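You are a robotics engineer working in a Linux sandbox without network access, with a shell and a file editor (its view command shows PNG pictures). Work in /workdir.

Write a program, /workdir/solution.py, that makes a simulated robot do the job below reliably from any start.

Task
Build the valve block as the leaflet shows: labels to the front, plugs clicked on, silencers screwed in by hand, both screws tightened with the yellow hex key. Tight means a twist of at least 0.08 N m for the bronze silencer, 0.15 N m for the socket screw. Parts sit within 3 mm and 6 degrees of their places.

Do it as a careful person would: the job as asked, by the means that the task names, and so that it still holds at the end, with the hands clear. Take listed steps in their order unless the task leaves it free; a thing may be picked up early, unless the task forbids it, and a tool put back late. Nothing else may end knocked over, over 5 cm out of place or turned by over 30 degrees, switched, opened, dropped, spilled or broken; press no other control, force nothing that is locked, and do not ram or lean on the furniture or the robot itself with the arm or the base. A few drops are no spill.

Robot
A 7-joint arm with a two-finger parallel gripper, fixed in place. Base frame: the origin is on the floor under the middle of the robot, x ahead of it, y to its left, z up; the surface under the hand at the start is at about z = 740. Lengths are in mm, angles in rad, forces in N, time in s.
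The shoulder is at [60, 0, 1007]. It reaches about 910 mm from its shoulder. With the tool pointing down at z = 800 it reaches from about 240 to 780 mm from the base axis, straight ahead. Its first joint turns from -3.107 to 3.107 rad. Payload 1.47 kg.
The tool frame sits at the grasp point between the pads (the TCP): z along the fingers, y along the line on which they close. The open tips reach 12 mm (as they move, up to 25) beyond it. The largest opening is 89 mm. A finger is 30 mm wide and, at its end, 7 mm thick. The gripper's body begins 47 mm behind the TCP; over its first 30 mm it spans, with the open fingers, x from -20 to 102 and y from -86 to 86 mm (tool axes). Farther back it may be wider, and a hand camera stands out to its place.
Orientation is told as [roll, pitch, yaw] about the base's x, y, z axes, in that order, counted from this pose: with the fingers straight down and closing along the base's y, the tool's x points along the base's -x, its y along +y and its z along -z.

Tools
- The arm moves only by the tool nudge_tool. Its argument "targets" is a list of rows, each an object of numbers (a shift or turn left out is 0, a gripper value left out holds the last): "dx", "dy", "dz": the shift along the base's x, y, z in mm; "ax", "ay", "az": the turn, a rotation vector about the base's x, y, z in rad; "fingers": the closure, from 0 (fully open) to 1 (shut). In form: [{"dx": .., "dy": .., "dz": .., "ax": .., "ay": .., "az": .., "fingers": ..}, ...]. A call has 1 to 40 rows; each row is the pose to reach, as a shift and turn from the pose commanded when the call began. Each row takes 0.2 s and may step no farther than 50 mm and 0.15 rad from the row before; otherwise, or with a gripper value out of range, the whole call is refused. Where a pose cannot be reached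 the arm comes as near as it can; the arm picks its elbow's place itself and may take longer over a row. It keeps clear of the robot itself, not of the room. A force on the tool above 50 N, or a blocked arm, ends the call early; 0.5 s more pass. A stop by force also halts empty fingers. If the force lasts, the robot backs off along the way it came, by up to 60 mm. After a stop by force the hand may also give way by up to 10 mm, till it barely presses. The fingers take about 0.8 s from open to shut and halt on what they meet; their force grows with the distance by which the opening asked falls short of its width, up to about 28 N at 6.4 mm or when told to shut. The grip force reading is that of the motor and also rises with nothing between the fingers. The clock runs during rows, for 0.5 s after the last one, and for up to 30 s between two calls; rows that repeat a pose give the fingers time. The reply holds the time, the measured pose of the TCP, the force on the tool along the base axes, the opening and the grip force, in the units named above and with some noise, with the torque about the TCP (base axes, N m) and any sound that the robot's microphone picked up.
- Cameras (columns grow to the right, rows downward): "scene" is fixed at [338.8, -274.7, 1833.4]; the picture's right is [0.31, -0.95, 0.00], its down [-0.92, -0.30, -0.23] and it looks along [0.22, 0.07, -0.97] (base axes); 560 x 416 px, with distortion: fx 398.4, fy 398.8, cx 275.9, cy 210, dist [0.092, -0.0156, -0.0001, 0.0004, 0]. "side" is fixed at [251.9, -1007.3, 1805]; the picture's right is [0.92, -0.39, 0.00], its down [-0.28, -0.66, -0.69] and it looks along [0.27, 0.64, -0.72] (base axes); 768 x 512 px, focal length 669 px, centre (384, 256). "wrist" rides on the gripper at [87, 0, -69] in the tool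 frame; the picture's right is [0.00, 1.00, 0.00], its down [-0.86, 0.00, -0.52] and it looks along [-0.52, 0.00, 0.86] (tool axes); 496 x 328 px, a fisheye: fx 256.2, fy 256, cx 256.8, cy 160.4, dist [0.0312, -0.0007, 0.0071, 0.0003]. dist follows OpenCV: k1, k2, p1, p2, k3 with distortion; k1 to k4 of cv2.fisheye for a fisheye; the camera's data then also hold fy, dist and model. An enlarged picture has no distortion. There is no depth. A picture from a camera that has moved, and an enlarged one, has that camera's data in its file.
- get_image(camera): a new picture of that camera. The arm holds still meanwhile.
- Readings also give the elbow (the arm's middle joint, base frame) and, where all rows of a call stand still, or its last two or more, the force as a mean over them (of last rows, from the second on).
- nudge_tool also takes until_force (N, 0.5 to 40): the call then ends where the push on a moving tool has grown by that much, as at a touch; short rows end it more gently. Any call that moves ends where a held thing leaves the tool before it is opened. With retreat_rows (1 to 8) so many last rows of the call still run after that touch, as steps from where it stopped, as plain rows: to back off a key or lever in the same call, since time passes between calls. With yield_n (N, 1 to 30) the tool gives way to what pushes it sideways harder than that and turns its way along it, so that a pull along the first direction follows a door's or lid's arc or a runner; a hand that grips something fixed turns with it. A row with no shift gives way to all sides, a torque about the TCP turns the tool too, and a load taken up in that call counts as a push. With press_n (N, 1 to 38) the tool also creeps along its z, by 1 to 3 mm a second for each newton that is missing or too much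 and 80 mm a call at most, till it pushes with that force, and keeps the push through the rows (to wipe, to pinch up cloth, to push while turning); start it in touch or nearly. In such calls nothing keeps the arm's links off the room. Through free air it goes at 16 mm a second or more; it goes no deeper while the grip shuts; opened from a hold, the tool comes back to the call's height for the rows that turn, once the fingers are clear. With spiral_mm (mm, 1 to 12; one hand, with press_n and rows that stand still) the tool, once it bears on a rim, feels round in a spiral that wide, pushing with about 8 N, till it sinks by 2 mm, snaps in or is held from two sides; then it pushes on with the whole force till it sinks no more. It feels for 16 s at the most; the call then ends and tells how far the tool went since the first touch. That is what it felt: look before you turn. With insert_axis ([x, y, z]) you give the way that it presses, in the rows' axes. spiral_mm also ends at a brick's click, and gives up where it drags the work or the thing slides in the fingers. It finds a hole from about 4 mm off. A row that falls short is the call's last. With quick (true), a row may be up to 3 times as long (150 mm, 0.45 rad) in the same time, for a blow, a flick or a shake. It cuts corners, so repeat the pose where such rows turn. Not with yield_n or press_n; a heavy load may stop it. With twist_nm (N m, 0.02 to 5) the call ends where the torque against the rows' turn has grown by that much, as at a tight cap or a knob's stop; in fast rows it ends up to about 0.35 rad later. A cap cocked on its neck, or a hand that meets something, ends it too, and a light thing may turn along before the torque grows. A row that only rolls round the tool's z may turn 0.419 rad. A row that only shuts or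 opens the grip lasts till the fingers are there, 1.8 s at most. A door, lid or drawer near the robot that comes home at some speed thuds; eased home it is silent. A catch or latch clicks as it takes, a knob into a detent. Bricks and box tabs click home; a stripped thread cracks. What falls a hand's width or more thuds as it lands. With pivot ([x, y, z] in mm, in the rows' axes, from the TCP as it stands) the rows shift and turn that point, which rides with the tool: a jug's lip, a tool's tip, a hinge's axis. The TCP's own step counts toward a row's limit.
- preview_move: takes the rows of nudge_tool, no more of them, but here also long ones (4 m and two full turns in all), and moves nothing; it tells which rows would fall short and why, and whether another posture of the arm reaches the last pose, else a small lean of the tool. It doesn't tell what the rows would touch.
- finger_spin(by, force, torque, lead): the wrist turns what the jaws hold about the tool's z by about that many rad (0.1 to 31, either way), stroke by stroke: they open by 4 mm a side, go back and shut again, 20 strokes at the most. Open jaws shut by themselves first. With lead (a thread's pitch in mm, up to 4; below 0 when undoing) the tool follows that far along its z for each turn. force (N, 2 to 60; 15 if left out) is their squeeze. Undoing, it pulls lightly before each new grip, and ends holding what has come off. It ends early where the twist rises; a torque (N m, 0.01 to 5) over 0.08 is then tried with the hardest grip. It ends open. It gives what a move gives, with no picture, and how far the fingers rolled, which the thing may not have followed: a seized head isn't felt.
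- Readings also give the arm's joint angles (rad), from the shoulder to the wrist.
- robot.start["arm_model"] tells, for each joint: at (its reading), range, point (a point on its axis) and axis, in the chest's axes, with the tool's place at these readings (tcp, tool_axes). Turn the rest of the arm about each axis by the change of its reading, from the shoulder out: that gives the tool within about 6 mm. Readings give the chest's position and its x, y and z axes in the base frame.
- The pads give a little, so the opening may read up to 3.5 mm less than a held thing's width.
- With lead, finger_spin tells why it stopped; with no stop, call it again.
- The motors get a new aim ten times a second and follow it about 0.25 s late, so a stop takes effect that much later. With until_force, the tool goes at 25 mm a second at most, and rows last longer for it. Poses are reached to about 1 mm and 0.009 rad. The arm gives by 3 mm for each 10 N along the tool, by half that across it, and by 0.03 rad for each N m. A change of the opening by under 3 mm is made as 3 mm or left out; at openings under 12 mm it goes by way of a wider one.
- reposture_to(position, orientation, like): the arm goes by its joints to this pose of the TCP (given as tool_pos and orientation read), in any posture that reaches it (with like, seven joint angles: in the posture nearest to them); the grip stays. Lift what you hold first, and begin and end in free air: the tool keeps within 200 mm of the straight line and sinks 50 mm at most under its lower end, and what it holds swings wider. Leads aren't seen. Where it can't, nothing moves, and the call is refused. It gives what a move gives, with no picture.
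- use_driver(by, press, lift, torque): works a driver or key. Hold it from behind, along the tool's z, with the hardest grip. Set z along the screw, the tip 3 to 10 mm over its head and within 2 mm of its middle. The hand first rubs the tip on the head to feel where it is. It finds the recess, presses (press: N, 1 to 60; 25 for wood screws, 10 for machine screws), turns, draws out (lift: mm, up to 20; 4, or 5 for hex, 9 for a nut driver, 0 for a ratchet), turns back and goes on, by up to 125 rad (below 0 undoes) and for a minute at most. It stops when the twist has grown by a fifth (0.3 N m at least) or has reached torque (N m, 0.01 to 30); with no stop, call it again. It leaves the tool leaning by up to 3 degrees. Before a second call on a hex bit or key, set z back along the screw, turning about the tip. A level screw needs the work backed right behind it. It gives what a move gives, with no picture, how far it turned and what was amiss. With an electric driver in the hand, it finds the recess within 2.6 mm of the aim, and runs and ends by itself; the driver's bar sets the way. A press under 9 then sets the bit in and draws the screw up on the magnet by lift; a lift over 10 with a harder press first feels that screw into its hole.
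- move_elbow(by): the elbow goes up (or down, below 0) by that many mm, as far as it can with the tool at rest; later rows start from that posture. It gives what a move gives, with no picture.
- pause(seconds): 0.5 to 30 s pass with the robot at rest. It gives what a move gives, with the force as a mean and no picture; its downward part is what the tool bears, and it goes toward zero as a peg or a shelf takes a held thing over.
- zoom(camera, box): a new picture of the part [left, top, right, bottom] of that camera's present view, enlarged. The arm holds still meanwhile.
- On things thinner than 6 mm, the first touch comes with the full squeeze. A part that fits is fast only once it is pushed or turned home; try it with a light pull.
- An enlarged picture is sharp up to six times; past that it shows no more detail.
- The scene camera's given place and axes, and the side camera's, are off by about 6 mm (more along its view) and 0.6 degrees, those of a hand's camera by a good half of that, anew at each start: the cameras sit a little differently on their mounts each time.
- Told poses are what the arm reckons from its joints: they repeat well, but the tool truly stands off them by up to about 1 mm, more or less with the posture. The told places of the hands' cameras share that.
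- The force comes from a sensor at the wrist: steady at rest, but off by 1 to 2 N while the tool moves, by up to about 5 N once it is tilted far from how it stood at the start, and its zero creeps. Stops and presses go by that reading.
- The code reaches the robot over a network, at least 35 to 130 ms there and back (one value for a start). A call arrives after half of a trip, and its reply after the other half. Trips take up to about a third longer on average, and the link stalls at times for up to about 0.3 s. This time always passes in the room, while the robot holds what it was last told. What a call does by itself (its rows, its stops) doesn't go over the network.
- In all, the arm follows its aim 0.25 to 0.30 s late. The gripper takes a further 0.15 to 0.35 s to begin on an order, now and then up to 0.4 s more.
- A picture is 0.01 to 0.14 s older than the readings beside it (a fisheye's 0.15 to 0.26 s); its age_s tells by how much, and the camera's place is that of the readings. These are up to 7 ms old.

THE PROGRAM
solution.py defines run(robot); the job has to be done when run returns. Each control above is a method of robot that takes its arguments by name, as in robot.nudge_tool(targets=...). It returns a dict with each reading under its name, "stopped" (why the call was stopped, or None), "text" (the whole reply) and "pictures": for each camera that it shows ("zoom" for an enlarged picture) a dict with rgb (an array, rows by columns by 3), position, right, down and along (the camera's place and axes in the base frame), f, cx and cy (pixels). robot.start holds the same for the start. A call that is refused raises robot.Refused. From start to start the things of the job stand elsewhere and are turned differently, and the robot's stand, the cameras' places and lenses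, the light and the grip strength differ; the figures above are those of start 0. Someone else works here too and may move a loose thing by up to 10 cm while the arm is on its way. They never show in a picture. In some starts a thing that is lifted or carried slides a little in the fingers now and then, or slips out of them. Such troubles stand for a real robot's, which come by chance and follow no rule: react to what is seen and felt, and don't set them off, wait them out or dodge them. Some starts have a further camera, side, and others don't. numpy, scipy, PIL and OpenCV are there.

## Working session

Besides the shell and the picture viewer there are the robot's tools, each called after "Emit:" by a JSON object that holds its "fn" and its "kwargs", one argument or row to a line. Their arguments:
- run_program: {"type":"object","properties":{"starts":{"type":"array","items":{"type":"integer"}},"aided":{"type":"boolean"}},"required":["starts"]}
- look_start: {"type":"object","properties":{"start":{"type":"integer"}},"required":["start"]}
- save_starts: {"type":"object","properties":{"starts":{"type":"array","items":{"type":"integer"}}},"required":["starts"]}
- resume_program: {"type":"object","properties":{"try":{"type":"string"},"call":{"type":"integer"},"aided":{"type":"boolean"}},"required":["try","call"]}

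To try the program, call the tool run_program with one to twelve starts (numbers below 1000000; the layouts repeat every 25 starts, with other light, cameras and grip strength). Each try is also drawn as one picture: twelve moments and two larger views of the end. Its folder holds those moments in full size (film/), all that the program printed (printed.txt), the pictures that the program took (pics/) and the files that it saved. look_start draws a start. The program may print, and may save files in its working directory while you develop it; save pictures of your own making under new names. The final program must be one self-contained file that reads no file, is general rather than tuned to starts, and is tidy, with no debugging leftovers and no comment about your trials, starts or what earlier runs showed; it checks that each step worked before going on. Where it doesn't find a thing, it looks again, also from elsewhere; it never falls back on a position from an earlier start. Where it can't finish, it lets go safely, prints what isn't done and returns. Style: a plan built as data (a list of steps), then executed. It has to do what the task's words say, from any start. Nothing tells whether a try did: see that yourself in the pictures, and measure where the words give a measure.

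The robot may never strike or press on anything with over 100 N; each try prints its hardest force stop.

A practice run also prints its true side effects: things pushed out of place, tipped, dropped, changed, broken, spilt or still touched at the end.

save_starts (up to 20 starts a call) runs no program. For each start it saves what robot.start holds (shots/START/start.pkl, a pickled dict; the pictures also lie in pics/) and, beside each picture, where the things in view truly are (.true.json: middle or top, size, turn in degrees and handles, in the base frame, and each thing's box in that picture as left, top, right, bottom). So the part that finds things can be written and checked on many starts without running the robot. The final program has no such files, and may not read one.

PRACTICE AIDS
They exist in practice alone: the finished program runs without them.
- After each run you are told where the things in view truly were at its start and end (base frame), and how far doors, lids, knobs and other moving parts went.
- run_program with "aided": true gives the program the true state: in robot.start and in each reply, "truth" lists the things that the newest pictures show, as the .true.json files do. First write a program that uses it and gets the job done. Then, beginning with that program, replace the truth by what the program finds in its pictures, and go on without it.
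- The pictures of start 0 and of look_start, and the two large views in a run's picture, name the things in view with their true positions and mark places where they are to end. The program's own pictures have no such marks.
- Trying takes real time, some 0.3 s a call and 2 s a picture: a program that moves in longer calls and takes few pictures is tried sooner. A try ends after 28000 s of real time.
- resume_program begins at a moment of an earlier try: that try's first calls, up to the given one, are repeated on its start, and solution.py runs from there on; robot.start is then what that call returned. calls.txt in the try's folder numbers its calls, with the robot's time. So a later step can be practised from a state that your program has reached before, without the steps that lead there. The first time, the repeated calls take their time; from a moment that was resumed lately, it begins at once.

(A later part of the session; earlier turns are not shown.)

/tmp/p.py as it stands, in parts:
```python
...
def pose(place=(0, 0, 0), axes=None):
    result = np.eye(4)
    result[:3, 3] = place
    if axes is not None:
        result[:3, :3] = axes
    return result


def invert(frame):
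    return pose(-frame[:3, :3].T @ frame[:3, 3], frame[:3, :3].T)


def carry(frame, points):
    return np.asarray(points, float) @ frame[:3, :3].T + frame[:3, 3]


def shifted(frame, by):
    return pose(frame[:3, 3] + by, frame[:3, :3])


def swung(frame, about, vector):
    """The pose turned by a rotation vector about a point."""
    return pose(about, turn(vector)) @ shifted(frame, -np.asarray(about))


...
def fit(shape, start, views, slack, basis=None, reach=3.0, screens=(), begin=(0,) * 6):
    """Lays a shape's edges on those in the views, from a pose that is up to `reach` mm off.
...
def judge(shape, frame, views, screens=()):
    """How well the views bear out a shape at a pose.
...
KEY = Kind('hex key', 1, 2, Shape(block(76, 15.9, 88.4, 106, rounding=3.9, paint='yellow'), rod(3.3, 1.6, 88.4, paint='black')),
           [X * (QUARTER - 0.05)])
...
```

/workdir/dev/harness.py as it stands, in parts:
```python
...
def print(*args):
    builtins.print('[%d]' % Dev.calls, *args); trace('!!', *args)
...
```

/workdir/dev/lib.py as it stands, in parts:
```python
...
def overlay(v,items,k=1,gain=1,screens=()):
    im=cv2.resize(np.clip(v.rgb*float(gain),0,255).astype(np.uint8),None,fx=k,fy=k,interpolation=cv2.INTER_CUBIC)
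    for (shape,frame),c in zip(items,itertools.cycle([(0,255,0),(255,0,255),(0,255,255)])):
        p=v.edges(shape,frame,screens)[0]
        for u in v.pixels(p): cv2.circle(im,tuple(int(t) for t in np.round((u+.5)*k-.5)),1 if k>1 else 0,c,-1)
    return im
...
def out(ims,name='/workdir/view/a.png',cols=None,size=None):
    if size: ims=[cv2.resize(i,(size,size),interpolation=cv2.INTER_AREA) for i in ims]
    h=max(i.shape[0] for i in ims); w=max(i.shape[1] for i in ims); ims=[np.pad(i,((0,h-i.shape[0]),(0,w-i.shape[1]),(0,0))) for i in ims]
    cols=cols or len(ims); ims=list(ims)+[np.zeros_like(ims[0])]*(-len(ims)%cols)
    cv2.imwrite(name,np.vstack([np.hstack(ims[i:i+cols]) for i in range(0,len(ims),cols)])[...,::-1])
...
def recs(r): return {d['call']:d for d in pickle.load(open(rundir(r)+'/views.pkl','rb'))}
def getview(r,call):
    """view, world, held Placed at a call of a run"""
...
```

View /workdir/view/a.png

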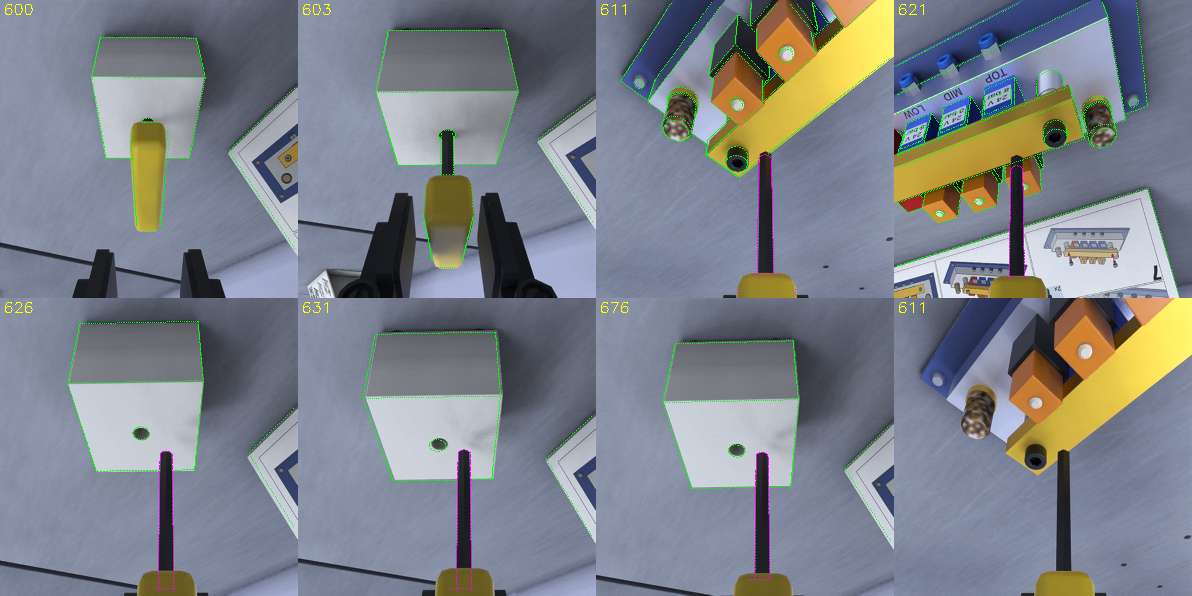

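```bash
cd /workdir && cat > /tmp/d4.py <<'EOF'
exec(open('/workdir/dev/lib.py').read())
r='029_start125'; R=recs(r)
def d(h): return 'tip %s heart %s pitch %.3f'%(h[:3,3].round(1),carry(h,Z*97).round(1),math.atan2(-h[0,2],-h[2,2]))
for c in (611,621,626,631,676,1023): print(c,d(R[c]['held'][1]))
ims=[]
for c in (611,1023):
  v,W,held=getview(r,c); h0=R[611]['held'][1]; f0=v.tool@h0; ac=v.tool[:3,1]; axes=np.c_[np.cross(ac,Z),ac,Z]
  for dz in (-10,-5,0,5):
    best=None
    for ang in np.linspace(-0.3,0.3,13):
      for dx in (-6,0,6,12):
        st=swung(shifted(f0,Z*dz+axes[:,0]*dx),f0[:3,3]+Z*dz+axes[:,0]*dx,ac*ang)
        f=fit(KEY.shape,st,[v],(3,0.5,0.05,0.004,0.05,0.004),pose(st[:3,3],axes),3,W.things); p=judge(KEY.shape,f,[v],W.things)
        if best is None or p.merit>best[0].merit: best=p,f
    print(c,dz,d(invert(v.tool)@best[1]),np.round(best[0],2))
    if dz==0: ims.append(overlay(v,[(KEY.shape,best[1])],1,1.5))
out(ims)
EOF
python3 /tmp/d4.py; sed -n 603,611p runs/029_start125/calls.txt | tr '\n' ';'
```

```text
611 tip [ 39.5  -0.  104.5] heart [-1.3  0.  16.5] pitch 0.434
621 tip [ 33.6   0.3 111.8] heart [-6.4  0.  23.4] pitch 0.424
626 tip [ 40.6   0.4 109.1] heart [-10.8  -0.1  26.8] pitch 0.558
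631 tip [ 40.5   0.4 109.8] heart [-12.7   0.   28.6] pitch 0.579
676 tip [ 39.1   0.3 114.3] heart [-10.1   0.2  30.7] pitch 0.531
1023 tip [ 37.9   0.3 117.8] heart [-10.2   0.2  33.7] pitch 0.519
611 -10 tip [ 38.2   0.2 116.1] heart [-9.4  0.2 31.6] pitch 0.513 [753.04   0.57   0.96   0.96 223.52]
611 -5 tip [ 35.8   0.2 111.7] heart [-6.6  0.2 24.5] pitch 0.452 [680.52   0.48   0.96   0.87 181.28]
611 0 tip [ 33.2   0.2 107.5] heart [-3.7  0.2 17.8] pitch 0.390 [492.41   0.33   0.95   0.89 166.04]
611 5 tip [ 32.4   0.2 102.3] heart [-2.4  0.1 11.8] pitch 0.367 [497.87   0.33   0.87   0.85 142.42]
1023 -10 tip [ 38.2   0.2 116.8] heart [-9.6  0.2 32.4] pitch 0.515 [547.27   0.41   0.97   0.99 211.39]
1023 -5 tip [ 40.3   0.2 109.9] heart [-5.3  0.2 24.2] pitch 0.489 [549.58   0.4    0.94   0.95 192.36]
1023 0 tip [ 37.6   0.2 105.6] heart [-2.4  0.1 17.3] pitch 0.425 [529.72   0.36   0.87   0.92 168.85]
1023 5 tip [ 28.4   0.2 105.1] heart [-2.3  0.2 13.1] pitch 0.322 [466.49   0.29   0.93   0.9  155.77]
603 1056.6 s zoom;604 1058.0 s nudge_tool;605 1059.2 s nudge_tool;606 1060.7 s nudge_tool;607 1063.4 s reposture_to;608 1065.9 s reposture_to;609 1066.9 s nudge_tool;610 1067.8 s nudge_tool;611 1067.9 s zoom;
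```

```bash
cd /workdir; ls; wc -l src/*.py; cat src/j_work.py
```

```text
dev
pics
runs
shots
solution.py
src
start0
view
    76 src/a_geom.py
   156 src/b_shape.py
    63 src/c_kin.py
   277 src/d_view.py
    84 src/e_kinds.py
   210 src/f_world.py
    66 src/g_arm.py
   312 src/h_plan.py
   285 src/i_hand.py
   413 src/j_work.py
    41 src/k_run.py
  1983 total
# ---------------------------------------------------------------- fitting the parts

# How a thing goes into its seat. The kind that the seat is on. Heights over the seat: where to stop and look, where it
# stops if it misses, and under which it has entered. Then how far over the rim it is held between tries, how far to
# the front to feel for the rim, from how far off it enters, and the push home.
Way = namedtuple('Way', 'base hover rim entry clear aside catch push')
WAYS = {
    SILENCER: Way(MANIFOLD, 32, 7, 5.6, 3, -5, 1.0, 0),
    VALVE: Way(MANIFOLD, 44, 8, 4, 3, 3.5, 0.9, 8),
    BLANK: Way(MANIFOLD, 44, 8, 4, 3, 3.5, 0.9, 8),
    PLUG: Way(VALVE, 30, 7.1, 3.5, 3, 3.5, 0.6, 25),
    BAR: Way(MANIFOLD, 34, 4.7, 2.4, 3, 4, 1.0, 6),
    SCREW: Way(BAR, 34, 17, 10, 3, 0, 1.8, 0),
    KEY: Way(MANIFOLD, 18, 4.8, 1.6, 7, 4.5, 0.85, 0),
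}
INTO_STAND = Way(STAND, 58, 44, 30, 3, 0, 1.3, 0)
SPOTS = np.array([(x, y, 0) for x, y in itertools.product(np.linspace(-4.2, 4.2, 29), repeat=2)])      # round a seat
LOCAL = (2, 2, 0.1, 0.002, 0.002, 0.01)         # the slack of a mounted thing, seen from a new posture of the arm
ASTRAY = (1, 1, 0.5, 0.01, 0.01, 0.03)          # of one that may lie beside its seat
PROUD = (0.3, 0.3, 3, 0.003, 0.003, 0.01)       # and of one that may stand over it

# A thread's pitch, how deep the fingers take its head, and the twist (N m) to which it is tightened.
Thread = namedtuple('Thread', 'pitch bite twist')
THREADS = {SILENCER: Thread(1.3, 8, 0.14), SCREW: Thread(1.25, 6.5, 0.26)}
SOCKET_FLOOR = 3.2      # over the underside of a screw's head
HEXAGON = math.pi / 3


class Fitter(Hand):
    """Carries out the steps of the plan. Each can be begun anew after it has raised Trouble."""

    def __init__(self, robot):
        super().__init__(robot)
        self.key_axes = None        # how the key was turned in its holder

    @property
    def manifold(self):
        return self.world.of(MANIFOLD)[0]

    def seat(self, place):
        return self.manifold.pose @ pose(place)

    def sight(self, base, seat, way, height_known):
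        """From one picture, corrects the held thing's pose, and gives the seat as it lies on its base."""
        held = self.world.held
        if held.kind is KEY:        # its black tip shows only against the bar or beside the holder's hole
            aside = 14 * self.arm.tool[:3, 1] if way is INTO_STAND else 0.3 * (self.seat((0, POSTS[0][1], 0)) - seat)[:3, 3]
            self.move(shifted(self.arm.aim, ((seat - self.held_pose)[:3, 3] + aside) * (1, 1, 0)))
        middle = (carry(self.held_pose, held.kind.heart if held.kind is BAR else Z * 10) + carry(seat, Z * way.rim)) / 2
        view = self.photo(middle, 0.7 * held.shape.radius + 28)
        screens = [*self.world.besides(base), Placed(held.shape, self.held_pose)]
        frame, proof = settle(base.shape, base.pose, view, LOCAL, pose(seat[:3, 3]), screens)
        trace('base', base.kind.name, (frame @ invert(base.pose) @ seat - seat)[:3, 3], proof)  # dev
        if not base.fixed and not sound(proof._replace(shown=1)):
            self.rise(20)
            self.world.lose(base)
            raise Trouble(f'the {base.kind.name} is not where it was')
        swivelled = held.kind is KEY and self.find_tip(view)
        if self.sight_held(view, height_known) > 2 and height_known or swivelled:
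            self.rise(20)
            raise Trouble(f'the {held.kind.name} has slid in the fingers')
        return frame @ invert(base.pose) @ seat

    def find_tip(self, view):
        """Swings the held key's pose about the pads if a view shows its dark shaft to end elsewhere. Tells whether so."""
        frame, across = view.tool @ self.in_hand, view.tool[:3, 1]
        angles = np.linspace(-0.35, 0.35, 141)
        tries = np.array([swung(frame, carry(frame, self.hold.heart), across * angle) for angle in angles])
        ends = tries[:, :3, 3] + 1.6 * Z + 3.3 * level(heading((view.camera - frame)[:3, 3]))
        darkest = np.min([view.brightness(ends + across * aside) for aside in (-2, 0, 2)], axis=0)
        dark = darkest < np.percentile(darkest, 10) + 50
        end = np.argmax(dark[:-1] & ~dark[1:])
        trace('tip', angles[end], darkest[end + 3 - 141] - darkest[end - 3])  # dev
        if dark[:end].sum() > 10 and abs(angles[end]) > 0.045:
            self.in_hand = invert(view.tool) @ tries[end]
            return True
        return False

    def height_over(self, seat):
        return self.held_pose[2, 3] - seat[2, 3]

    def lift(self, seat, height):
        """Raises the held thing straight up to a height over a seat."""
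        self.rise(max(seat[2, 3] + height - (self.arm.aim @ self.in_hand)[2, 3], 1))

    def rests_at(self, seat, height):
        """Corrects how low the held thing hangs, now that it bears on something of known height over a seat."""
        self.in_hand = invert(self.arm.tool) @ shifted(self.held_pose, Z * (height - self.height_over(seat)))

    def approach(self, base, seat, way):
        """Brings the held thing over its seat, and finds how low it hangs by a touch on the rim."""
        self.travel(shifted(seat, Z * way.hover) @ invert(self.in_hand))
        seen = self.sight(base, seat, way, False)
        beside = shifted(seen, self.seat(Z)[:3, 1] * -way.aside)
        self.bring(shifted(beside, Z * way.hover))
        if self.arm.go(shifted(self.arm.aim, Z * (way.rim + 4 - way.hover)), step=4, until_force=4) and way.aside:
            if not self.feel_down(12):
                self.rise()
                raise Trouble(f'the {self.world.held.kind.name} did not touch its seat')
        self.check_grip()
        trace('rim', self.height_over(seat) - way.rim, self.arm.stopped)  # dev
        if abs(self.height_over(seat) - way.rim) > 6:
            self.rise()
            self.world.lost_at = seat[:3, 3]
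            raise Trouble(f'the {self.world.held.kind.name} met something over its seat')
        if way.aside:
            self.rests_at(seat, way.rim)
            self.lift(seat, way.rim + way.clear)

    def enter(self, base, seat, way):
        """Tries the held thing at its seat, each time where the misses so far leave the best odds, till it goes in.

        Gives the seat as seen.
        """
        def caught(offsets):
            return np.exp(-np.square(np.square(offsets).sum(-1) / way.catch ** 2))

        odds = (1 + np.square(SPOTS).sum(1) / 0.8 ** 2) ** -2
        for _ in range(16):
            seen = self.sight(base, seat, way, bool(way.aside))
            spot = SPOTS[np.argmax(caught(SPOTS[:, None] - SPOTS) @ odds)]
            self.bring(shifted(seen, Z * (way.rim + 2.5) + spot))
            trace('over', spot, (self.held_pose - seen)[:3, 3])  # dev
            self.feel_down(way.rim + 6)
            odds *= 1 - 0.85 * caught(SPOTS - (self.held_pose - seen)[:3, 3] * (1, 1, 0))
            trace('tap', spot, (self.held_pose - seen)[:3, 3], self.arm.force)  # dev
            if self.height_over(seat) > way.rim + 1:
                self.rests_at(seat, way.rim)
            elif way is WAYS[KEY]:
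                self.seek_hexagon(seen, way)
            if self.height_over(seat) < way.entry:
                return seen
            self.lift(seat, way.rim + way.clear)
        self.rise()
        raise Trouble(f'the {self.world.held.kind.name} does not go into its seat')

    def seek_hexagon(self, seat, way):
        """Turns the key, bearing lightly, till it drops into the socket or a sixth of a turn has gone by."""
        start = shifted(self.arm.aim, Z * -3)
        for angle in (0.37, 0.74, 1.11):
            if self.height_over(seat) < way.entry:
                return
            self.arm.go(swung(start, seat[:3, 3], Z * -angle), bend=0.1, twist_nm=0.15)
            if self.arm.force[2] < 2:
                self.feel_down(way.rim)
                start[2, 3] = self.arm.aim[2, 3] - 3

    def insert(self, holder, berth):
        """Sets the held thing into a berth of a holder."""
        kind = self.world.held.kind
        way = INTO_STAND if kind is KEY else WAYS[kind]._replace(aside=0)
        self.approach(holder, berth, way)
        self.let_go(self.enter(holder, berth, way))

    def free_berth(self, kind, room, hold, grip):
        """An empty place in a holder that a thing can be set into with this grip, the key turned as it was; or None."""
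        others = [thing for thing in self.world.things if not thing.kind.folds and thing.kind.count > 1]
        berths = [berth for berth in self.world.berths(kind) if all(norm((berth - thing.pose)[:3, 3]) > 15 for thing in others)]
        seats = [pose(berth[:3, 3], self.key_axes) for berth in berths] if kind is KEY else [
            each for berth in berths for each in variants(kind, berth)]
        seats.sort(key=lambda seat: norm(turn_of(invert(seat @ grip) @ self.arm.tool)))
        return next((seat for seat in seats if room.takes(seat @ grip, opened(hold.width), least=1.5)), None)

    def put_away(self):
        """Puts what the hand holds back into a holder, or else on a free spot of the bench."""
        if self.world.lost_at is not None:
            self.search([TRAY, STAND])
        kind, grip, room = self.world.held.kind, invert(self.in_hand), Room(self.world.things)
        berth = self.free_berth(kind, room, self.hold, grip) if self.world.held.failures < 3 else None
        self.world.held.failures += 0.5
        if berth is not None:
            return self.insert(self.world.of(STAND if kind is KEY else TRAY)[0], berth)
        spots = free_spots(room, kind, self.arm.tool[:3, 3])
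        for rest in (frame[:3, :3] for rest in kind.stations for frame in variants(kind, pose(axes=rest))):
            if abs(rest[2] @ self.hold.axis) < 0.05 and clears_bench(kind, self.hold, grip, rest):
                for goal in put_down(kind, self.hold, grip, rest, room, spots, self.arm.joints):
                    return self.set_down(goal)
        return self.lower_and_open()

    def fetch(self, kind, goal_for):
        """Ends with a thing of this kind in a grip for which `goal_for` finds a pose to take it to. Gives that pose."""
        def goal(hold, grip, leeway=0.0):
            return goal_for(kind, Room(self.world.besides(*self.world.loose(kind)), leeway), hold, grip)

        def serves(hold, grip):
            return goal(hold, grip) is not None

        held = self.world.held
        if held and (held.kind is not kind or held.failures >= 1):
            self.put_away()
        for _ in range(7):
            if self.world.held:
                for found in (goal(self.hold, invert(self.in_hand), leeway) for leeway in (0, 1.2)):
                    if found is not None:
                        return found
                self.put_away()
            thing, pick = self.choose(kind, serves)
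            pick = self.home_in(thing, pick, serves)
            trace('pick', kind.name, pick.pose, pick.hold.width, pick.grip, pick.goal)  # dev
            if kind is KEY and self.key_axes is None:
                self.key_axes = turn(Z * heading(pick.pose[:, 0]))
            thing.failures = 0
            self.take(thing, pick)
            if pick.goal is not None:
                self.set_down(pick.goal)
        raise Trouble(f'no grip on the {kind.name} would serve')

    def stroke(self, seat, opening):
        """How far there is room to turn the held thing clockwise from this pose on its seat."""
        tool = shifted(seat @ invert(self.in_hand), Z * 3)
        return -min(arcs(Room(self.world.things, 1.3), tool, seat[:3, 3], opening, -7 * HALF / 6, 0)[-1], default=0)

    def twist_about(self, axis):
        """The twist with which the work holds back a clockwise turn."""
        return (self.arm.moment + np.cross((self.arm.tool[:3, 3] - axis) / 1000, self.arm.force))[2]

    def wind(self, axis, angle, goal, step):
        """Turns clockwise about an upright by an angle at most. Gives how far it went and whether the twist came."""
        arm, start, unloaded = self.arm, self.arm.aim, self.twist_about(axis)
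        gone = wary = 0.0
        while gone < angle - 0.02:
            ahead = min(gone + 0.08, angle) if gone < wary else angle
            angles = [*np.linspace(gone, ahead, math.ceil((ahead - gone) / step) + 1)[1:], ahead]
            arrived = arm.follow([swung(start, axis, Z * -each) for each in angles], twist_nm=0.07 if gone >= wary else 0.3)
            self.check_grip()
            midway = (gone + ahead) / 2
            gone = midway + wrap(heading(start[:, 1]) - heading(arm.aim[:, 1]) - midway)
            felt = self.twist_about(axis) - unloaded
            trace('wind', gone, felt, arm.force, arm.stopped)  # dev
            if felt > goal:
                arm.go(swung(arm.aim, axis, Z * 0.05))
                return gone, True
            if not arrived or felt > 0.05:
                wary = gone + 0.2
        return gone, False

    def swing(self, axis, angle):
        """Turns the hand, which is clear of the work, about an upright."""
        start = self.arm.aim
        rows = [swung(start, axis, Z * each) for each in np.linspace(0, angle, math.ceil(abs(angle) / 0.28) + 1)]
        if not self.arm.follow(rows[1:] + rows[-1:], quick=True):
            self.check_grip()
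            raise Trouble(f'the hand did not turn: {self.arm.stopped}')

    def measure(self, thing, seat, slack, view):
        """Where a view shows a thing that should be on a seat, in the seat's frame; None if it is not there."""
        manifold, screens = self.manifold, self.world.besides(thing)
        seen = fit(manifold.shape, manifold.pose, [view], LOCAL, pose(seat[:3, 3]), 2.5, self.world.besides(manifold))
        drift = seen @ invert(manifold.pose)
        if norm((drift @ seat - seat)[:3, 3]) > 1.5:
            drift = np.eye(4)
        frame, proof = settle(thing.shape, drift @ thing.pose, view, slack, screens=screens)
        found = invert(drift @ seat) @ thing.kind.like(frame, seat)
        trace('measured', thing.kind.name, (drift @ seat - seat)[:3, 3], twist_of(found), proof)  # dev
        return found if min(proof.paint, proof.edges) > 0.5 and proof.paint + proof.edges > 1.25 else None

    def find_on(self, thing, seat, slack, within):
        """A thing's pose in its seat's frame, if it is seen within some mm of it, from here or from either end."""
        radius, along = thing.shape.radius + 22, heading(self.manifold.pose[:, 0])
        looks = [functools.partial(self.look_at, thing.middle, radius, 110 + radius, along + side) for side in (0.7, HALF - 0.7)]
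        for look in [functools.partial(self.photo, thing.middle, radius), *looks]:
            found = self.measure(thing, seat, slack, look())
            if found is not None and thing.kind.gap(found, np.eye(4)) < within:
                return found
        return None

    def mount(self, kind, place):
        """Puts a part on its seat, pushes it home or starts its thread, and checks that it is there. Gives the part."""
        world, way, nominal = self.world, WAYS[kind], self.seat(place)
        if world.mounted(kind, nominal):
            return world.mounted(kind, nominal)
        seat = self.fetch(kind, functools.partial(seat_for, nominal))
        base = min((thing for thing in world.of(way.base) if thing.fixed), key=lambda thing: norm((thing.pose - seat)[:3, 3]))
        world.held.failures += 0.5
        self.arm.snapped = False
        self.approach(base, seat, way)
        seen = self.enter(base, seat, way)
        if way.push:
            self.feel_down(way.push / 2 + 4, way.push, 0.8)
        height = self.height_over(seat)
        trace('home', height, self.arm.snapped)  # dev
        if kind in THREADS:
            self.move(shifted(self.arm.aim, Z * -1.2))
            gone, _ = self.wind(seen[:3, 3], min(self.stroke(seat, opened(self.hold.width)), 3.0), THREADS[kind].twist, 0.14)
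            height -= gone * THREADS[kind].pitch / math.tau
        thing = self.let_go(shifted(nominal, Z * height * (kind in THREADS)), 40)
        thing.clicked = kind is PLUG and self.arm.snapped
        if not thing.clicked and self.find_on(thing, thing.pose, ASTRAY, 2.8) is None:
            world.lose(thing)
            raise Trouble(f'the {kind.name} is not on its seat')
        thing.fixed = True
        return thing

    def press_home(self, kind, place):
        """Presses on a plug with the shut fingers if it has not been heard to click."""
        seat, plug, top = self.seat(place), self.mount(kind, place), kind.shape.hull[:, 2].max()
        if not plug.clicked:
            self.arm.snapped = False
            self.travel(hand_down(carry(seat, Z * (top + tip_depth(0) + 8)), heading(seat[:, 0]) + HALF), 0)
            self.feel_down(30, 28, 1)
            self.rise()
            plug.clicked = self.arm.snapped
            trace('pressed', plug.clicked)  # dev
            if not plug.clicked and self.find_on(plug, seat, PROUD, 1.0) is None:
                raise Trouble(f'the {kind.name} has not clicked on')

    def turn_by_hand(self, kind, place, proud):
        """Turns a threaded part with the fingers: till it is tight, or only till it stands `proud` mm over its seat."""
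        seat, thread, hold = self.seat(place), THREADS[kind], HOLDS[kind][0]
        thing, opening = self.mount(kind, place), opened(hold.width)
        over = kind.shape.hull[:, 2].max() - thread.bite + tip_depth(hold.width)
        room = Room(self.world.besides(thing))
        high, low = sector(room, hand_down(seat[:3, 3] + Z * (over + proud), 0), seat[:3, 3], opening)
        for _ in range(4):
            above = hand_down(thing.pose[:3, 3] + Z * (over + 25), high)
            self.travel(above, opening)
            found = self.find_on(thing, seat, PROUD, 12)
            if found is None:
                self.world.lose(thing)
                raise Trouble(f'the {kind.name} is not in its thread')
            thing.pose = shifted(seat, Z * found[2, 3])
            if proud and found[2, 3] < proud + 0.8:
                return
            self.travel(above)
            axis = settle(kind.shape, thing.pose, self.photo(thing.middle, 40), LOCAL, screens=self.world.besides(thing))[0][:3, 3]
            self.move(hand_down(axis + Z * over, high), step=5, until_force=5)
            to_go = (found[2, 3] - (proud or -2.5)) / thread.pitch * math.tau
            while to_go > 0.3:
                self.arm.grip(0)
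                if abs(self.arm.opening - hold.width) > 3:
                    raise Trouble(f'the fingers missed the {kind.name}')
                gone, tight = self.wind(axis, min(high - low, to_go), thread.twist / 2 if proud else thread.twist, 0.14 if proud else 0.1)
                self.arm.grip(opening)
                to_go -= gone
                thing.pose = shifted(seat, Z * max(thing.pose[2, 3] - seat[2, 3] - gone * thread.pitch / math.tau, 0))
                if tight:
                    self.rise(25)
                    return self.check_tight(thing, seat)
                if to_go > 0.3:
                    self.swing(axis, gone)
                    self.move(hand_down(np.r_[axis[:2], thing.pose[2, 3] + over], high))
            self.rise(25)
        raise Trouble(f'the {kind.name} does not run down')

    def check_tight(self, thing, seat):
        if self.find_on(thing, seat, PROUD, 1.9) is None:
            raise Trouble(f'the {thing.kind.name} has stuck short of its seat')
        thing.pose = seat

    def tighten_with_key(self, kind, place):
        """Turns a screw with the key, stroke by stroke, till it is tight."""
        seat, thread, way = self.seat(place), THREADS[kind], WAYS[KEY]
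        screw, manifold = self.world.mounted(kind, seat), self.manifold
        socket = first = self.fetch(KEY, functools.partial(seat_for, shifted(screw.pose, Z * SOCKET_FLOOR)))
        stroke = self.stroke(socket, self.hold.width)
        self.world.held.failures += 0.5
        self.approach(manifold, socket, way)
        for _ in range(12):
            axis = self.enter(manifold, socket, way)[:3, 3]
            used = wrap(heading(first[:, 0]) - heading(self.held_pose[:, 0]))
            gone, tight = self.wind(axis, stroke - used, thread.twist, 0.1)
            screw.pose = shifted(seat, Z * max(screw.pose[2, 3] - seat[2, 3] - gone * thread.pitch / math.tau, 0))
            if not tight:
                self.move(swung(self.arm.aim, axis, Z * 0.04))
            self.lift(socket, way.rim + way.clear)
            if tight:
                self.world.held.failures = 0
                self.rise(12)
                return self.check_tight(screw, seat)
            back = HEXAGON * math.floor((used + gone) / HEXAGON)
            self.swing(axis, back)
            socket = pose(screw.pose[:3, 3] + Z * SOCKET_FLOOR, turn(Z * heading(self.held_pose[:, 0])))
        raise Trouble(f'the {kind.name} does not get tight')

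    def return_key(self):
        """Puts the key back into its holder, turned as it was, and looks that it stands there."""
        world = self.world
        if not world.of(STAND) or world.lost_at is not None:
            self.search([STAND, KEY])
        if not world.of(STAND):
            raise Trouble('the key holder is not to be seen')
        if not any(world.berthed(KEY, key.pose) for key in world.of(KEY)):
            berth = self.fetch(KEY, self.free_berth)
            self.insert(world.of(STAND)[0], berth)
        (key,) = world.of(KEY)
        if world.examine(key, self.photo(key.middle, key.shape.radius + 22)) is None or not world.berthed(KEY, key.pose):
            world.lose(key)
            raise Trouble('the key is not in its holder')

    def inspect(self):
        """Looks at the parts on top of the finished block from both ends, and leaves the hand clear of it."""
        frame = self.manifold.pose
        for x, side in ((-55, HALF + 0.5), (55, -0.5)):
            self.look_at(carry(frame, (x, 0, 30)), 90, 200, heading(frame[:, 0]) + side)
            for thing in self.world.things:
                if thing.kind in (SILENCER, PLUG, BAR, SCREW) and carry(invert(frame), thing.middle)[0] * x >= -1:
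                    if self.find_on(thing, thing.pose, ASTRAY, 3) is None:
                        raise Trouble(f'a {thing.kind.name} is not on its seat')
        self.withdraw()

    def withdraw(self):
        self.travel(lookout(520, 0, math.copysign(QUARTER, -self.arm.tool[1, 0])))

    def leave(self):
        """Puts down what the hand holds, as well as can be, and takes the hand away."""
        for action in (self.put_away, self.lower_and_open, self.withdraw):
            try:
                if self.world.held or action == self.withdraw:
                    action()
            except (Trouble, self.arm.robot.Refused):
                pass
```

```bash
cd /workdir; cat src/i_hand.py
```

```text
# ---------------------------------------------------------------- looking, moving and picking

CERTAIN = 15.0                  # the lead in merit that a thing's pose must have over any other
WIDE = [115, 0, 399, 220]       # the part of the hand camera's picture that lies in front of the fingers


def lookout(x, y, yaw, lean=0.0):
    return pose((x, y, 1065 + 40 * lean), turn(Y * -lean) @ hand_down(Z, yaw)[:3, :3])


# Rounds of poses, each of which shows the bench in another way. The first pose faces the leaflet.
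ROUNDS = [[lookout(560, 80 * way, -QUARTER * way, 0.8), lookout(562, 270 * way, QUARTER * way), lookout(600, 10 * way, QUARTER * way),
           lookout(562, -250 * way, QUARTER * way), lookout(540, -469 * way, QUARTER * way, 0.2)] for way in (1, -1)]
ROUNDS.append([lookout(400, y, math.copysign(QUARTER, y)) for y in (480, 230, 1, -230, -480)])


def squared(frame, hold):
    """A thing's pose in the tool frame once the pads have centred it and set it square between them."""
    axis = frame[:3, :3] @ hold.axis
    frame = swung(frame, carry(frame, hold.heart), np.cross(axis, Y * np.sign(axis[1])))
    return shifted(frame, -Y * carry(frame, hold.heart)[1])


class Hand:
    """Finds things, and picks them up and sets them down. `in_hand` is the held thing's pose in the tool frame."""

    def __init__(self, robot):
        self.arm, self.world = Arm(robot), World()
        self.eye = Eye(robot.start['pictures']['wrist'], self.arm.tool)
        self.hold = self.in_hand = None

    @property
    def load(self):
        return [Placed(self.world.held.shape, self.in_hand)] if self.world.held else []

    @property
    def held_pose(self):
        return self.arm.tool @ self.in_hand

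    def check_grip(self):
        held = self.world.held
        if held and self.arm.opening < self.hold.width - 4.5:
            self.arm.rest()
            if self.arm.opening > 3:        # it hangs by a thinner part
                self.hold, self.in_hand = self.hold._replace(width=self.arm.opening), shifted(self.in_hand, Z * 25)
                self.lower_and_open()
            else:
                self.world.held, self.world.lost_at = None, np.r_[self.arm.tool[:2, 3], BENCH]
            raise Trouble(f'the {held.kind.name} slipped out of the fingers')

    def move(self, *goals, **options):
        """Goes straight through the goals, where nothing should be in the way."""
        arrived = self.arm.go(*goals, **options)
        self.check_grip()
        if not arrived:
            raise Trouble(f'the hand did not get there: {self.arm.stopped}')

    def rise(self, by=HOVER, **options):
        goals = (shifted(self.arm.aim, Z * by * share) for share in (1, 0.7, 0.4))
        self.move(next((goal for goal in goals if joints_for(goal, roll_limit=4) is not None), self.arm.aim), **options)

    def travel(self, goal, opening=None):
        """Takes the hand to a pose, over whatever is in the way."""
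        arm, room, posture = self.arm, Room(self.world.things), joints_for(goal)
        widest = max(arm.opening, opening or 0)
        if posture is None:
            raise Trouble('a pose is out of reach')
        if np.abs(posture - arm.joints)[[0, 1, 3, 5, 6]].max() < 0.5 and all(
                room.for_load(tool, widest, self.load) > 6 for tool in between(arm.aim, goal, 15)):
            return self.move(goal, opening=opening)
        way = route(room, arm.aim, goal, arm.joints, widest, self.load)
        if way is None:
            raise Trouble('there is no clear way for the hand')
        first, last = way
        if first is not arm.aim:
            self.move(first)
        try:
            arrived = arm.reposture(last, joints_for(last))
        except arm.robot.Refused:
            arrived = self.detour(last)
        self.check_grip()
        if not arrived:
            raise Trouble(f'the hand did not get there: {arm.stopped}')
        return self.move(goal, opening=opening)

    def detour(self, goal):
        """Changes the posture high over the middle of the bench, for a move too wide to be made in one."""
        start, end = joints_for(self.arm.aim, roll_limit=4), joints_for(goal)
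        high = joints_for(lookout(520, 0, QUARTER))
        high[[0, 6]] = (start + end)[[0, 6]] / 2
        return self.arm.reposture(tool_at(high), high) and self.arm.reposture(goal, end)

    def picture(self, box):
        picture = self.arm.robot.zoom(camera='wrist', box=box)['pictures']['zoom']
        view = View(picture, self.arm.tool, self.arm.opening, self.eye)
        trace('view', view)  # dev
        return view

    def photo(self, point, radius):
        return self.picture(self.eye.box(carry(invert(self.arm.tool @ self.eye.mount), point), radius))

    def view_from(self, tool):
        self.travel(tool)
        return self.picture(WIDE)

    def look_at(self, point, radius, distance, side=None):
        room = Room(self.world.things)
        for farther in (1, 1.3, 1.7):
            for tool in viewpoints(point, distance * farther, side, self.arm.joints):
                if room.for_hand(tool, self.arm.opening) > 18 and room.for_load(tool, self.arm.opening, self.load) > 18:
                    self.travel(tool)
                    return self.photo(point, radius)
        raise Trouble('there is no room to look from')

    def look_round(self):
        """Finds the manifold and the leaflet, calibrates the camera on the manifold, and then finds the rest."""
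        world, views = self.world, []
        world.things = []
        for tools in ROUNDS:
            views += [self.view_from(tool) for tool in tools]
            colour = np.median(np.vstack([view.rgb.reshape(-1, 3) for view in views[1:5]]), axis=0)
            self.eye.cast = (colour / colour[1]).astype(np.float32)
            world.notice(views[-len(tools):], (LEAFLET, MANIFOLD, STAND, KEY), LOOSE)
            if world.of(MANIFOLD) and world.of(LEAFLET):
                break
        else:
            raise Trouble('the manifold or the leaflet is not to be seen')
        (manifold,), (leaflet,) = world.of(MANIFOLD), world.of(LEAFLET)
        along = heading(manifold.pose[:, 0])
        close = [self.look_at(carry(manifold.pose, (x, 0, 0)), 0.5 * distance, distance, along + side)
                 for x, distance, side in ((0, 270, 0.6), (50, 190, -0.3), (0, 270, HALF - 0.6), (-50, 190, HALF + 0.3))]
        manifold.pose = right_way_round(manifold, close)
        disagreement = calibrate(self.eye, manifold, close)
        trace('calibrated', disagreement, manifold.pose, self.eye.mount)  # dev
        if disagreement > 1.2:
            raise Trouble('the views of the manifold disagree')
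        leaflet.pose = guesses(LEAFLET, [LEAFLET.standing(leaflet.pose[:3, :3], leaflet.middle, BENCH)], views, (), most=1)[0].pose
        leaflet.fixed = True
        world.things = [manifold, leaflet]
        world.review(views)
        self.search(KINDS, ROUNDS[1:2])

    def search(self, kinds, rounds=ROUNDS):
        """Looks for the missing things of these kinds: first where one was lost, then all over the bench."""
        spot, self.world.lost_at = self.world.lost_at, None
        looks = [functools.partial(self.view_from, tool) for tools in rounds for tool in tools]
        if spot is not None:
            self.world.review([self.look_at(spot, 150, 310, QUARTER)])
            looks.insert(0, functools.partial(self.look_at, spot, 150, 310, -QUARTER))
        for look in looks:
            if not any(map(self.world.lacks, kinds)):
                break
            self.world.review([look()])

    def choose(self, kind, serves):
        """The loose thing of a kind that is easiest to pick, and the pick for it, which may be None."""
        if self.world.lost_at is not None or not self.world.loose(kind):
            self.search([kind])
        things = sorted(self.world.loose(kind), key=lambda thing: (thing.failures, norm(thing.middle - self.arm.tool[:3, 3])))
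        if not things:
            self.world.decoys = []
            raise Trouble(f'no {kind.name} is to be seen')
        plans = [(thing, plan_pick(self.world, thing, serves, self.arm.joints)) for thing in things]
        return min(plans, key=lambda plan: (plan[0].failures, plan[1] is None, bool(plan[1]) and plan[1].goal is not None))

    def home_in(self, thing, pick, serves):
        """Looks closely at a thing till its pose is certain, and ends over it with the pick to make."""
        world, side, lead, missed = self.world, None, math.inf, False
        for _ in range(9):
            if pick and lead >= CERTAIN:
                self.travel(shifted(pick.pose @ pick.grip, Z * HOVER), pick.opening)
                view = self.photo(thing.middle, thing.shape.radius + 22)
            else:
                side = heading(thing.pose[:, 1]) + 0.4 if side is None else side + HALF * 0.8
                view = self.look_at(thing.middle, thing.shape.radius + 22, 130 + thing.shape.radius, side)
            lead = world.examine(thing, view)
            if lead is None and missed:
                world.lose(thing)
                world.decoys += [] if thing.views or world.berthed(thing.kind, thing.pose) else [thing]
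                raise Trouble(f'the {thing.kind.name} is not where it was')
            if lead is None:
                lead, missed = 0, True
                continue
            pick = plan_pick(world, thing, serves, self.arm.joints)
            if lead >= CERTAIN and pick is None:
                self.drag(thing)
            elif lead >= CERTAIN and norm(twist_of(invert(shifted(pick.pose @ pick.grip, Z * HOVER)) @ view.tool) * LEVER) < 15:
                return pick
        thing.failures += 1
        raise Trouble(f'no sure way to pick the {thing.kind.name} was found')

    def drag(self, thing):
        """Draws a thing that cannot be picked where it lies into the open, with the shut finger tips on its top."""
        tool, shift = next(drags(thing, Room(self.world.besides(thing)), self.arm.joints), (None, None))
        if tool is None:
            thing.failures += 1
            raise Trouble(f'there is no way to get at the {thing.kind.name}')
        trace('drag', thing.kind.name, thing.pose, tool, shift)  # dev
        self.travel(shifted(tool, Z * HOVER), 0)
        if self.arm.go(shifted(tool, Z * 4), step=5, until_force=4) and self.feel_down(9, 4):
            self.arm.go(shifted(self.arm.aim, shift), step=4, until_force=20)
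            thing.pose, thing.views = shifted(thing.pose, shift), []
        self.rise()

    def take(self, thing, pick):
        """Comes down on a thing, makes sure that it is still there, grips it and lifts it."""
        arm, kind, tool, screens = self.arm, thing.kind, pick.pose @ pick.grip, self.world.besides(thing)
        self.move(shifted(tool, Z * HOVER), opening=pick.opening)
        there = arm.go(tool, step=5, until_force=4)
        if there:
            view = self.photo(thing.middle, thing.shape.radius + 8)
            frame, proof = settle(thing.shape, pick.pose, view, RESTING, screens=screens)
            trace('before closing', proof, kind.gap(frame, pick.pose))  # dev
            there = proof.paint + proof.edges > 1.1 and proof.edges > 0.45 and kind.gap(frame, pick.pose) < 3.5
        if there:
            arm.grip(0)
            there = -4 < arm.opening - pick.hold.width < 1.6
        if not there:
            thing.failures += 0.4
            arm.grip(max(pick.opening, opened(arm.opening)))
            self.move(shifted(arm.aim, Z * (tool[2, 3] + HOVER - arm.aim[2, 3])))
            raise Trouble(f'the fingers did not find the {kind.name} as it was seen')
        self.world.things.remove(thing)
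        thing.pose, thing.views = pick.pose, []
        self.world.held, self.hold, self.in_hand = thing, pick.hold, squared(invert(arm.tool) @ frame, pick.hold)
        self.rise()

    def sight_held(self, view, height_known=False):
        """Corrects the held thing's pose from a view, and gives how far it has slid up or down between the pads."""
        held, frame, screens = self.world.held, view.tool @ self.in_hand, self.world.things
        across = view.tool[:3, 1]
        axes = np.c_[np.cross(across, Z), across, Z]
        slack = (2, 0.5, 0.1 if height_known else 0.3, 0.004, 0.02, 0.004)
        best, proof = settle(held.shape, frame, view, slack, pose(frame[:3, 3], axes), screens)
        merit = proof.merit + 40
        for drop, angle in itertools.product((0, 7), (0, -0.15, 0.15)) if proof.edges < 0.8 else ():
            start = swung(shifted(frame, Z * -drop), view.tool[:3, 3], across * angle)
            start = slide(held.shape, start, [view], screens, 3, np.roll(axes, 1, axis=1))[0]
            slid, rival = settle(held.shape, start, view, (2, 0.3, 2, 0.03, 0.04, 0.02), pose(carry(start, self.hold.heart), axes), screens)
            if rival.merit - 3 * held.kind.gap(slid, frame) > merit:
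                best, merit = slid, rival.merit - 3 * held.kind.gap(slid, frame)
        trace('held', int(merit != proof.merit + 40), twist_of(invert(pose(frame[:3, 3], axes)) @ best @ invert(frame) @ pose(frame[:3, 3], axes)), proof, judge(held.shape, best, [view], screens))  # dev
        self.in_hand = invert(view.tool) @ best
        return abs(best[2, 3] - frame[2, 3])

    def bring(self, frame, **options):
        """Takes the held thing straight to a pose, and makes up for what the arm falls short of it."""
        self.move(frame @ invert(self.in_hand), **options)
        short = (frame - self.held_pose)[:3, 3] * (1, 1, 0)
        if norm(short) > 0.35:
            self.move(shifted(self.arm.aim, short))

    def feel_down(self, depth, force=3.0, step=1.2):
        """Lowers the hand till it bears on something, by a depth at most. Tells whether it does."""
        bears = not self.arm.go(shifted(self.arm.aim, Z * -depth), step=step, until_force=force)
        self.check_grip()
        return bears

    def let_go(self, frame, rise=HOVER):
        """Opens the fingers from a thing that now stands at this pose, and lifts the hand off."""
        thing, self.world.held = self.world.held, None
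        thing.pose = frame
        self.world.things.append(thing)
        self.arm.grip(opened(self.hold.width))
        self.rise(rise)
        return thing

    def set_down(self, goal):
        held = self.world.held
        self.travel(shifted(goal, Z * 30) @ invert(self.in_hand))
        self.sight_held(self.photo(carry(self.held_pose, held.shape.middle), held.shape.radius + 10))
        if self.arm.go(shifted(goal, Z * 5) @ invert(self.in_hand), step=4, until_force=4):
            self.feel_down(12)
        self.check_grip()
        self.let_go(held.kind.standing(goal[:3, :3], carry(self.held_pose, held.kind.heart), BENCH))

    def lower_and_open(self):
        """Lowers the held thing onto a free spot of the bench and lets it lie there as it will."""
        spots = free_spots(Room(self.world.things), self.world.held.kind, self.arm.tool[:3, 3])
        if spots:
            self.travel(hand_down(spots[0] + Z * 160, math.copysign(QUARTER, -self.arm.tool[1, 0])))
        self.feel_down(self.arm.aim[2, 3] - BENCH, 4, 4)
        self.world.lose(self.let_go(self.held_pose))
```

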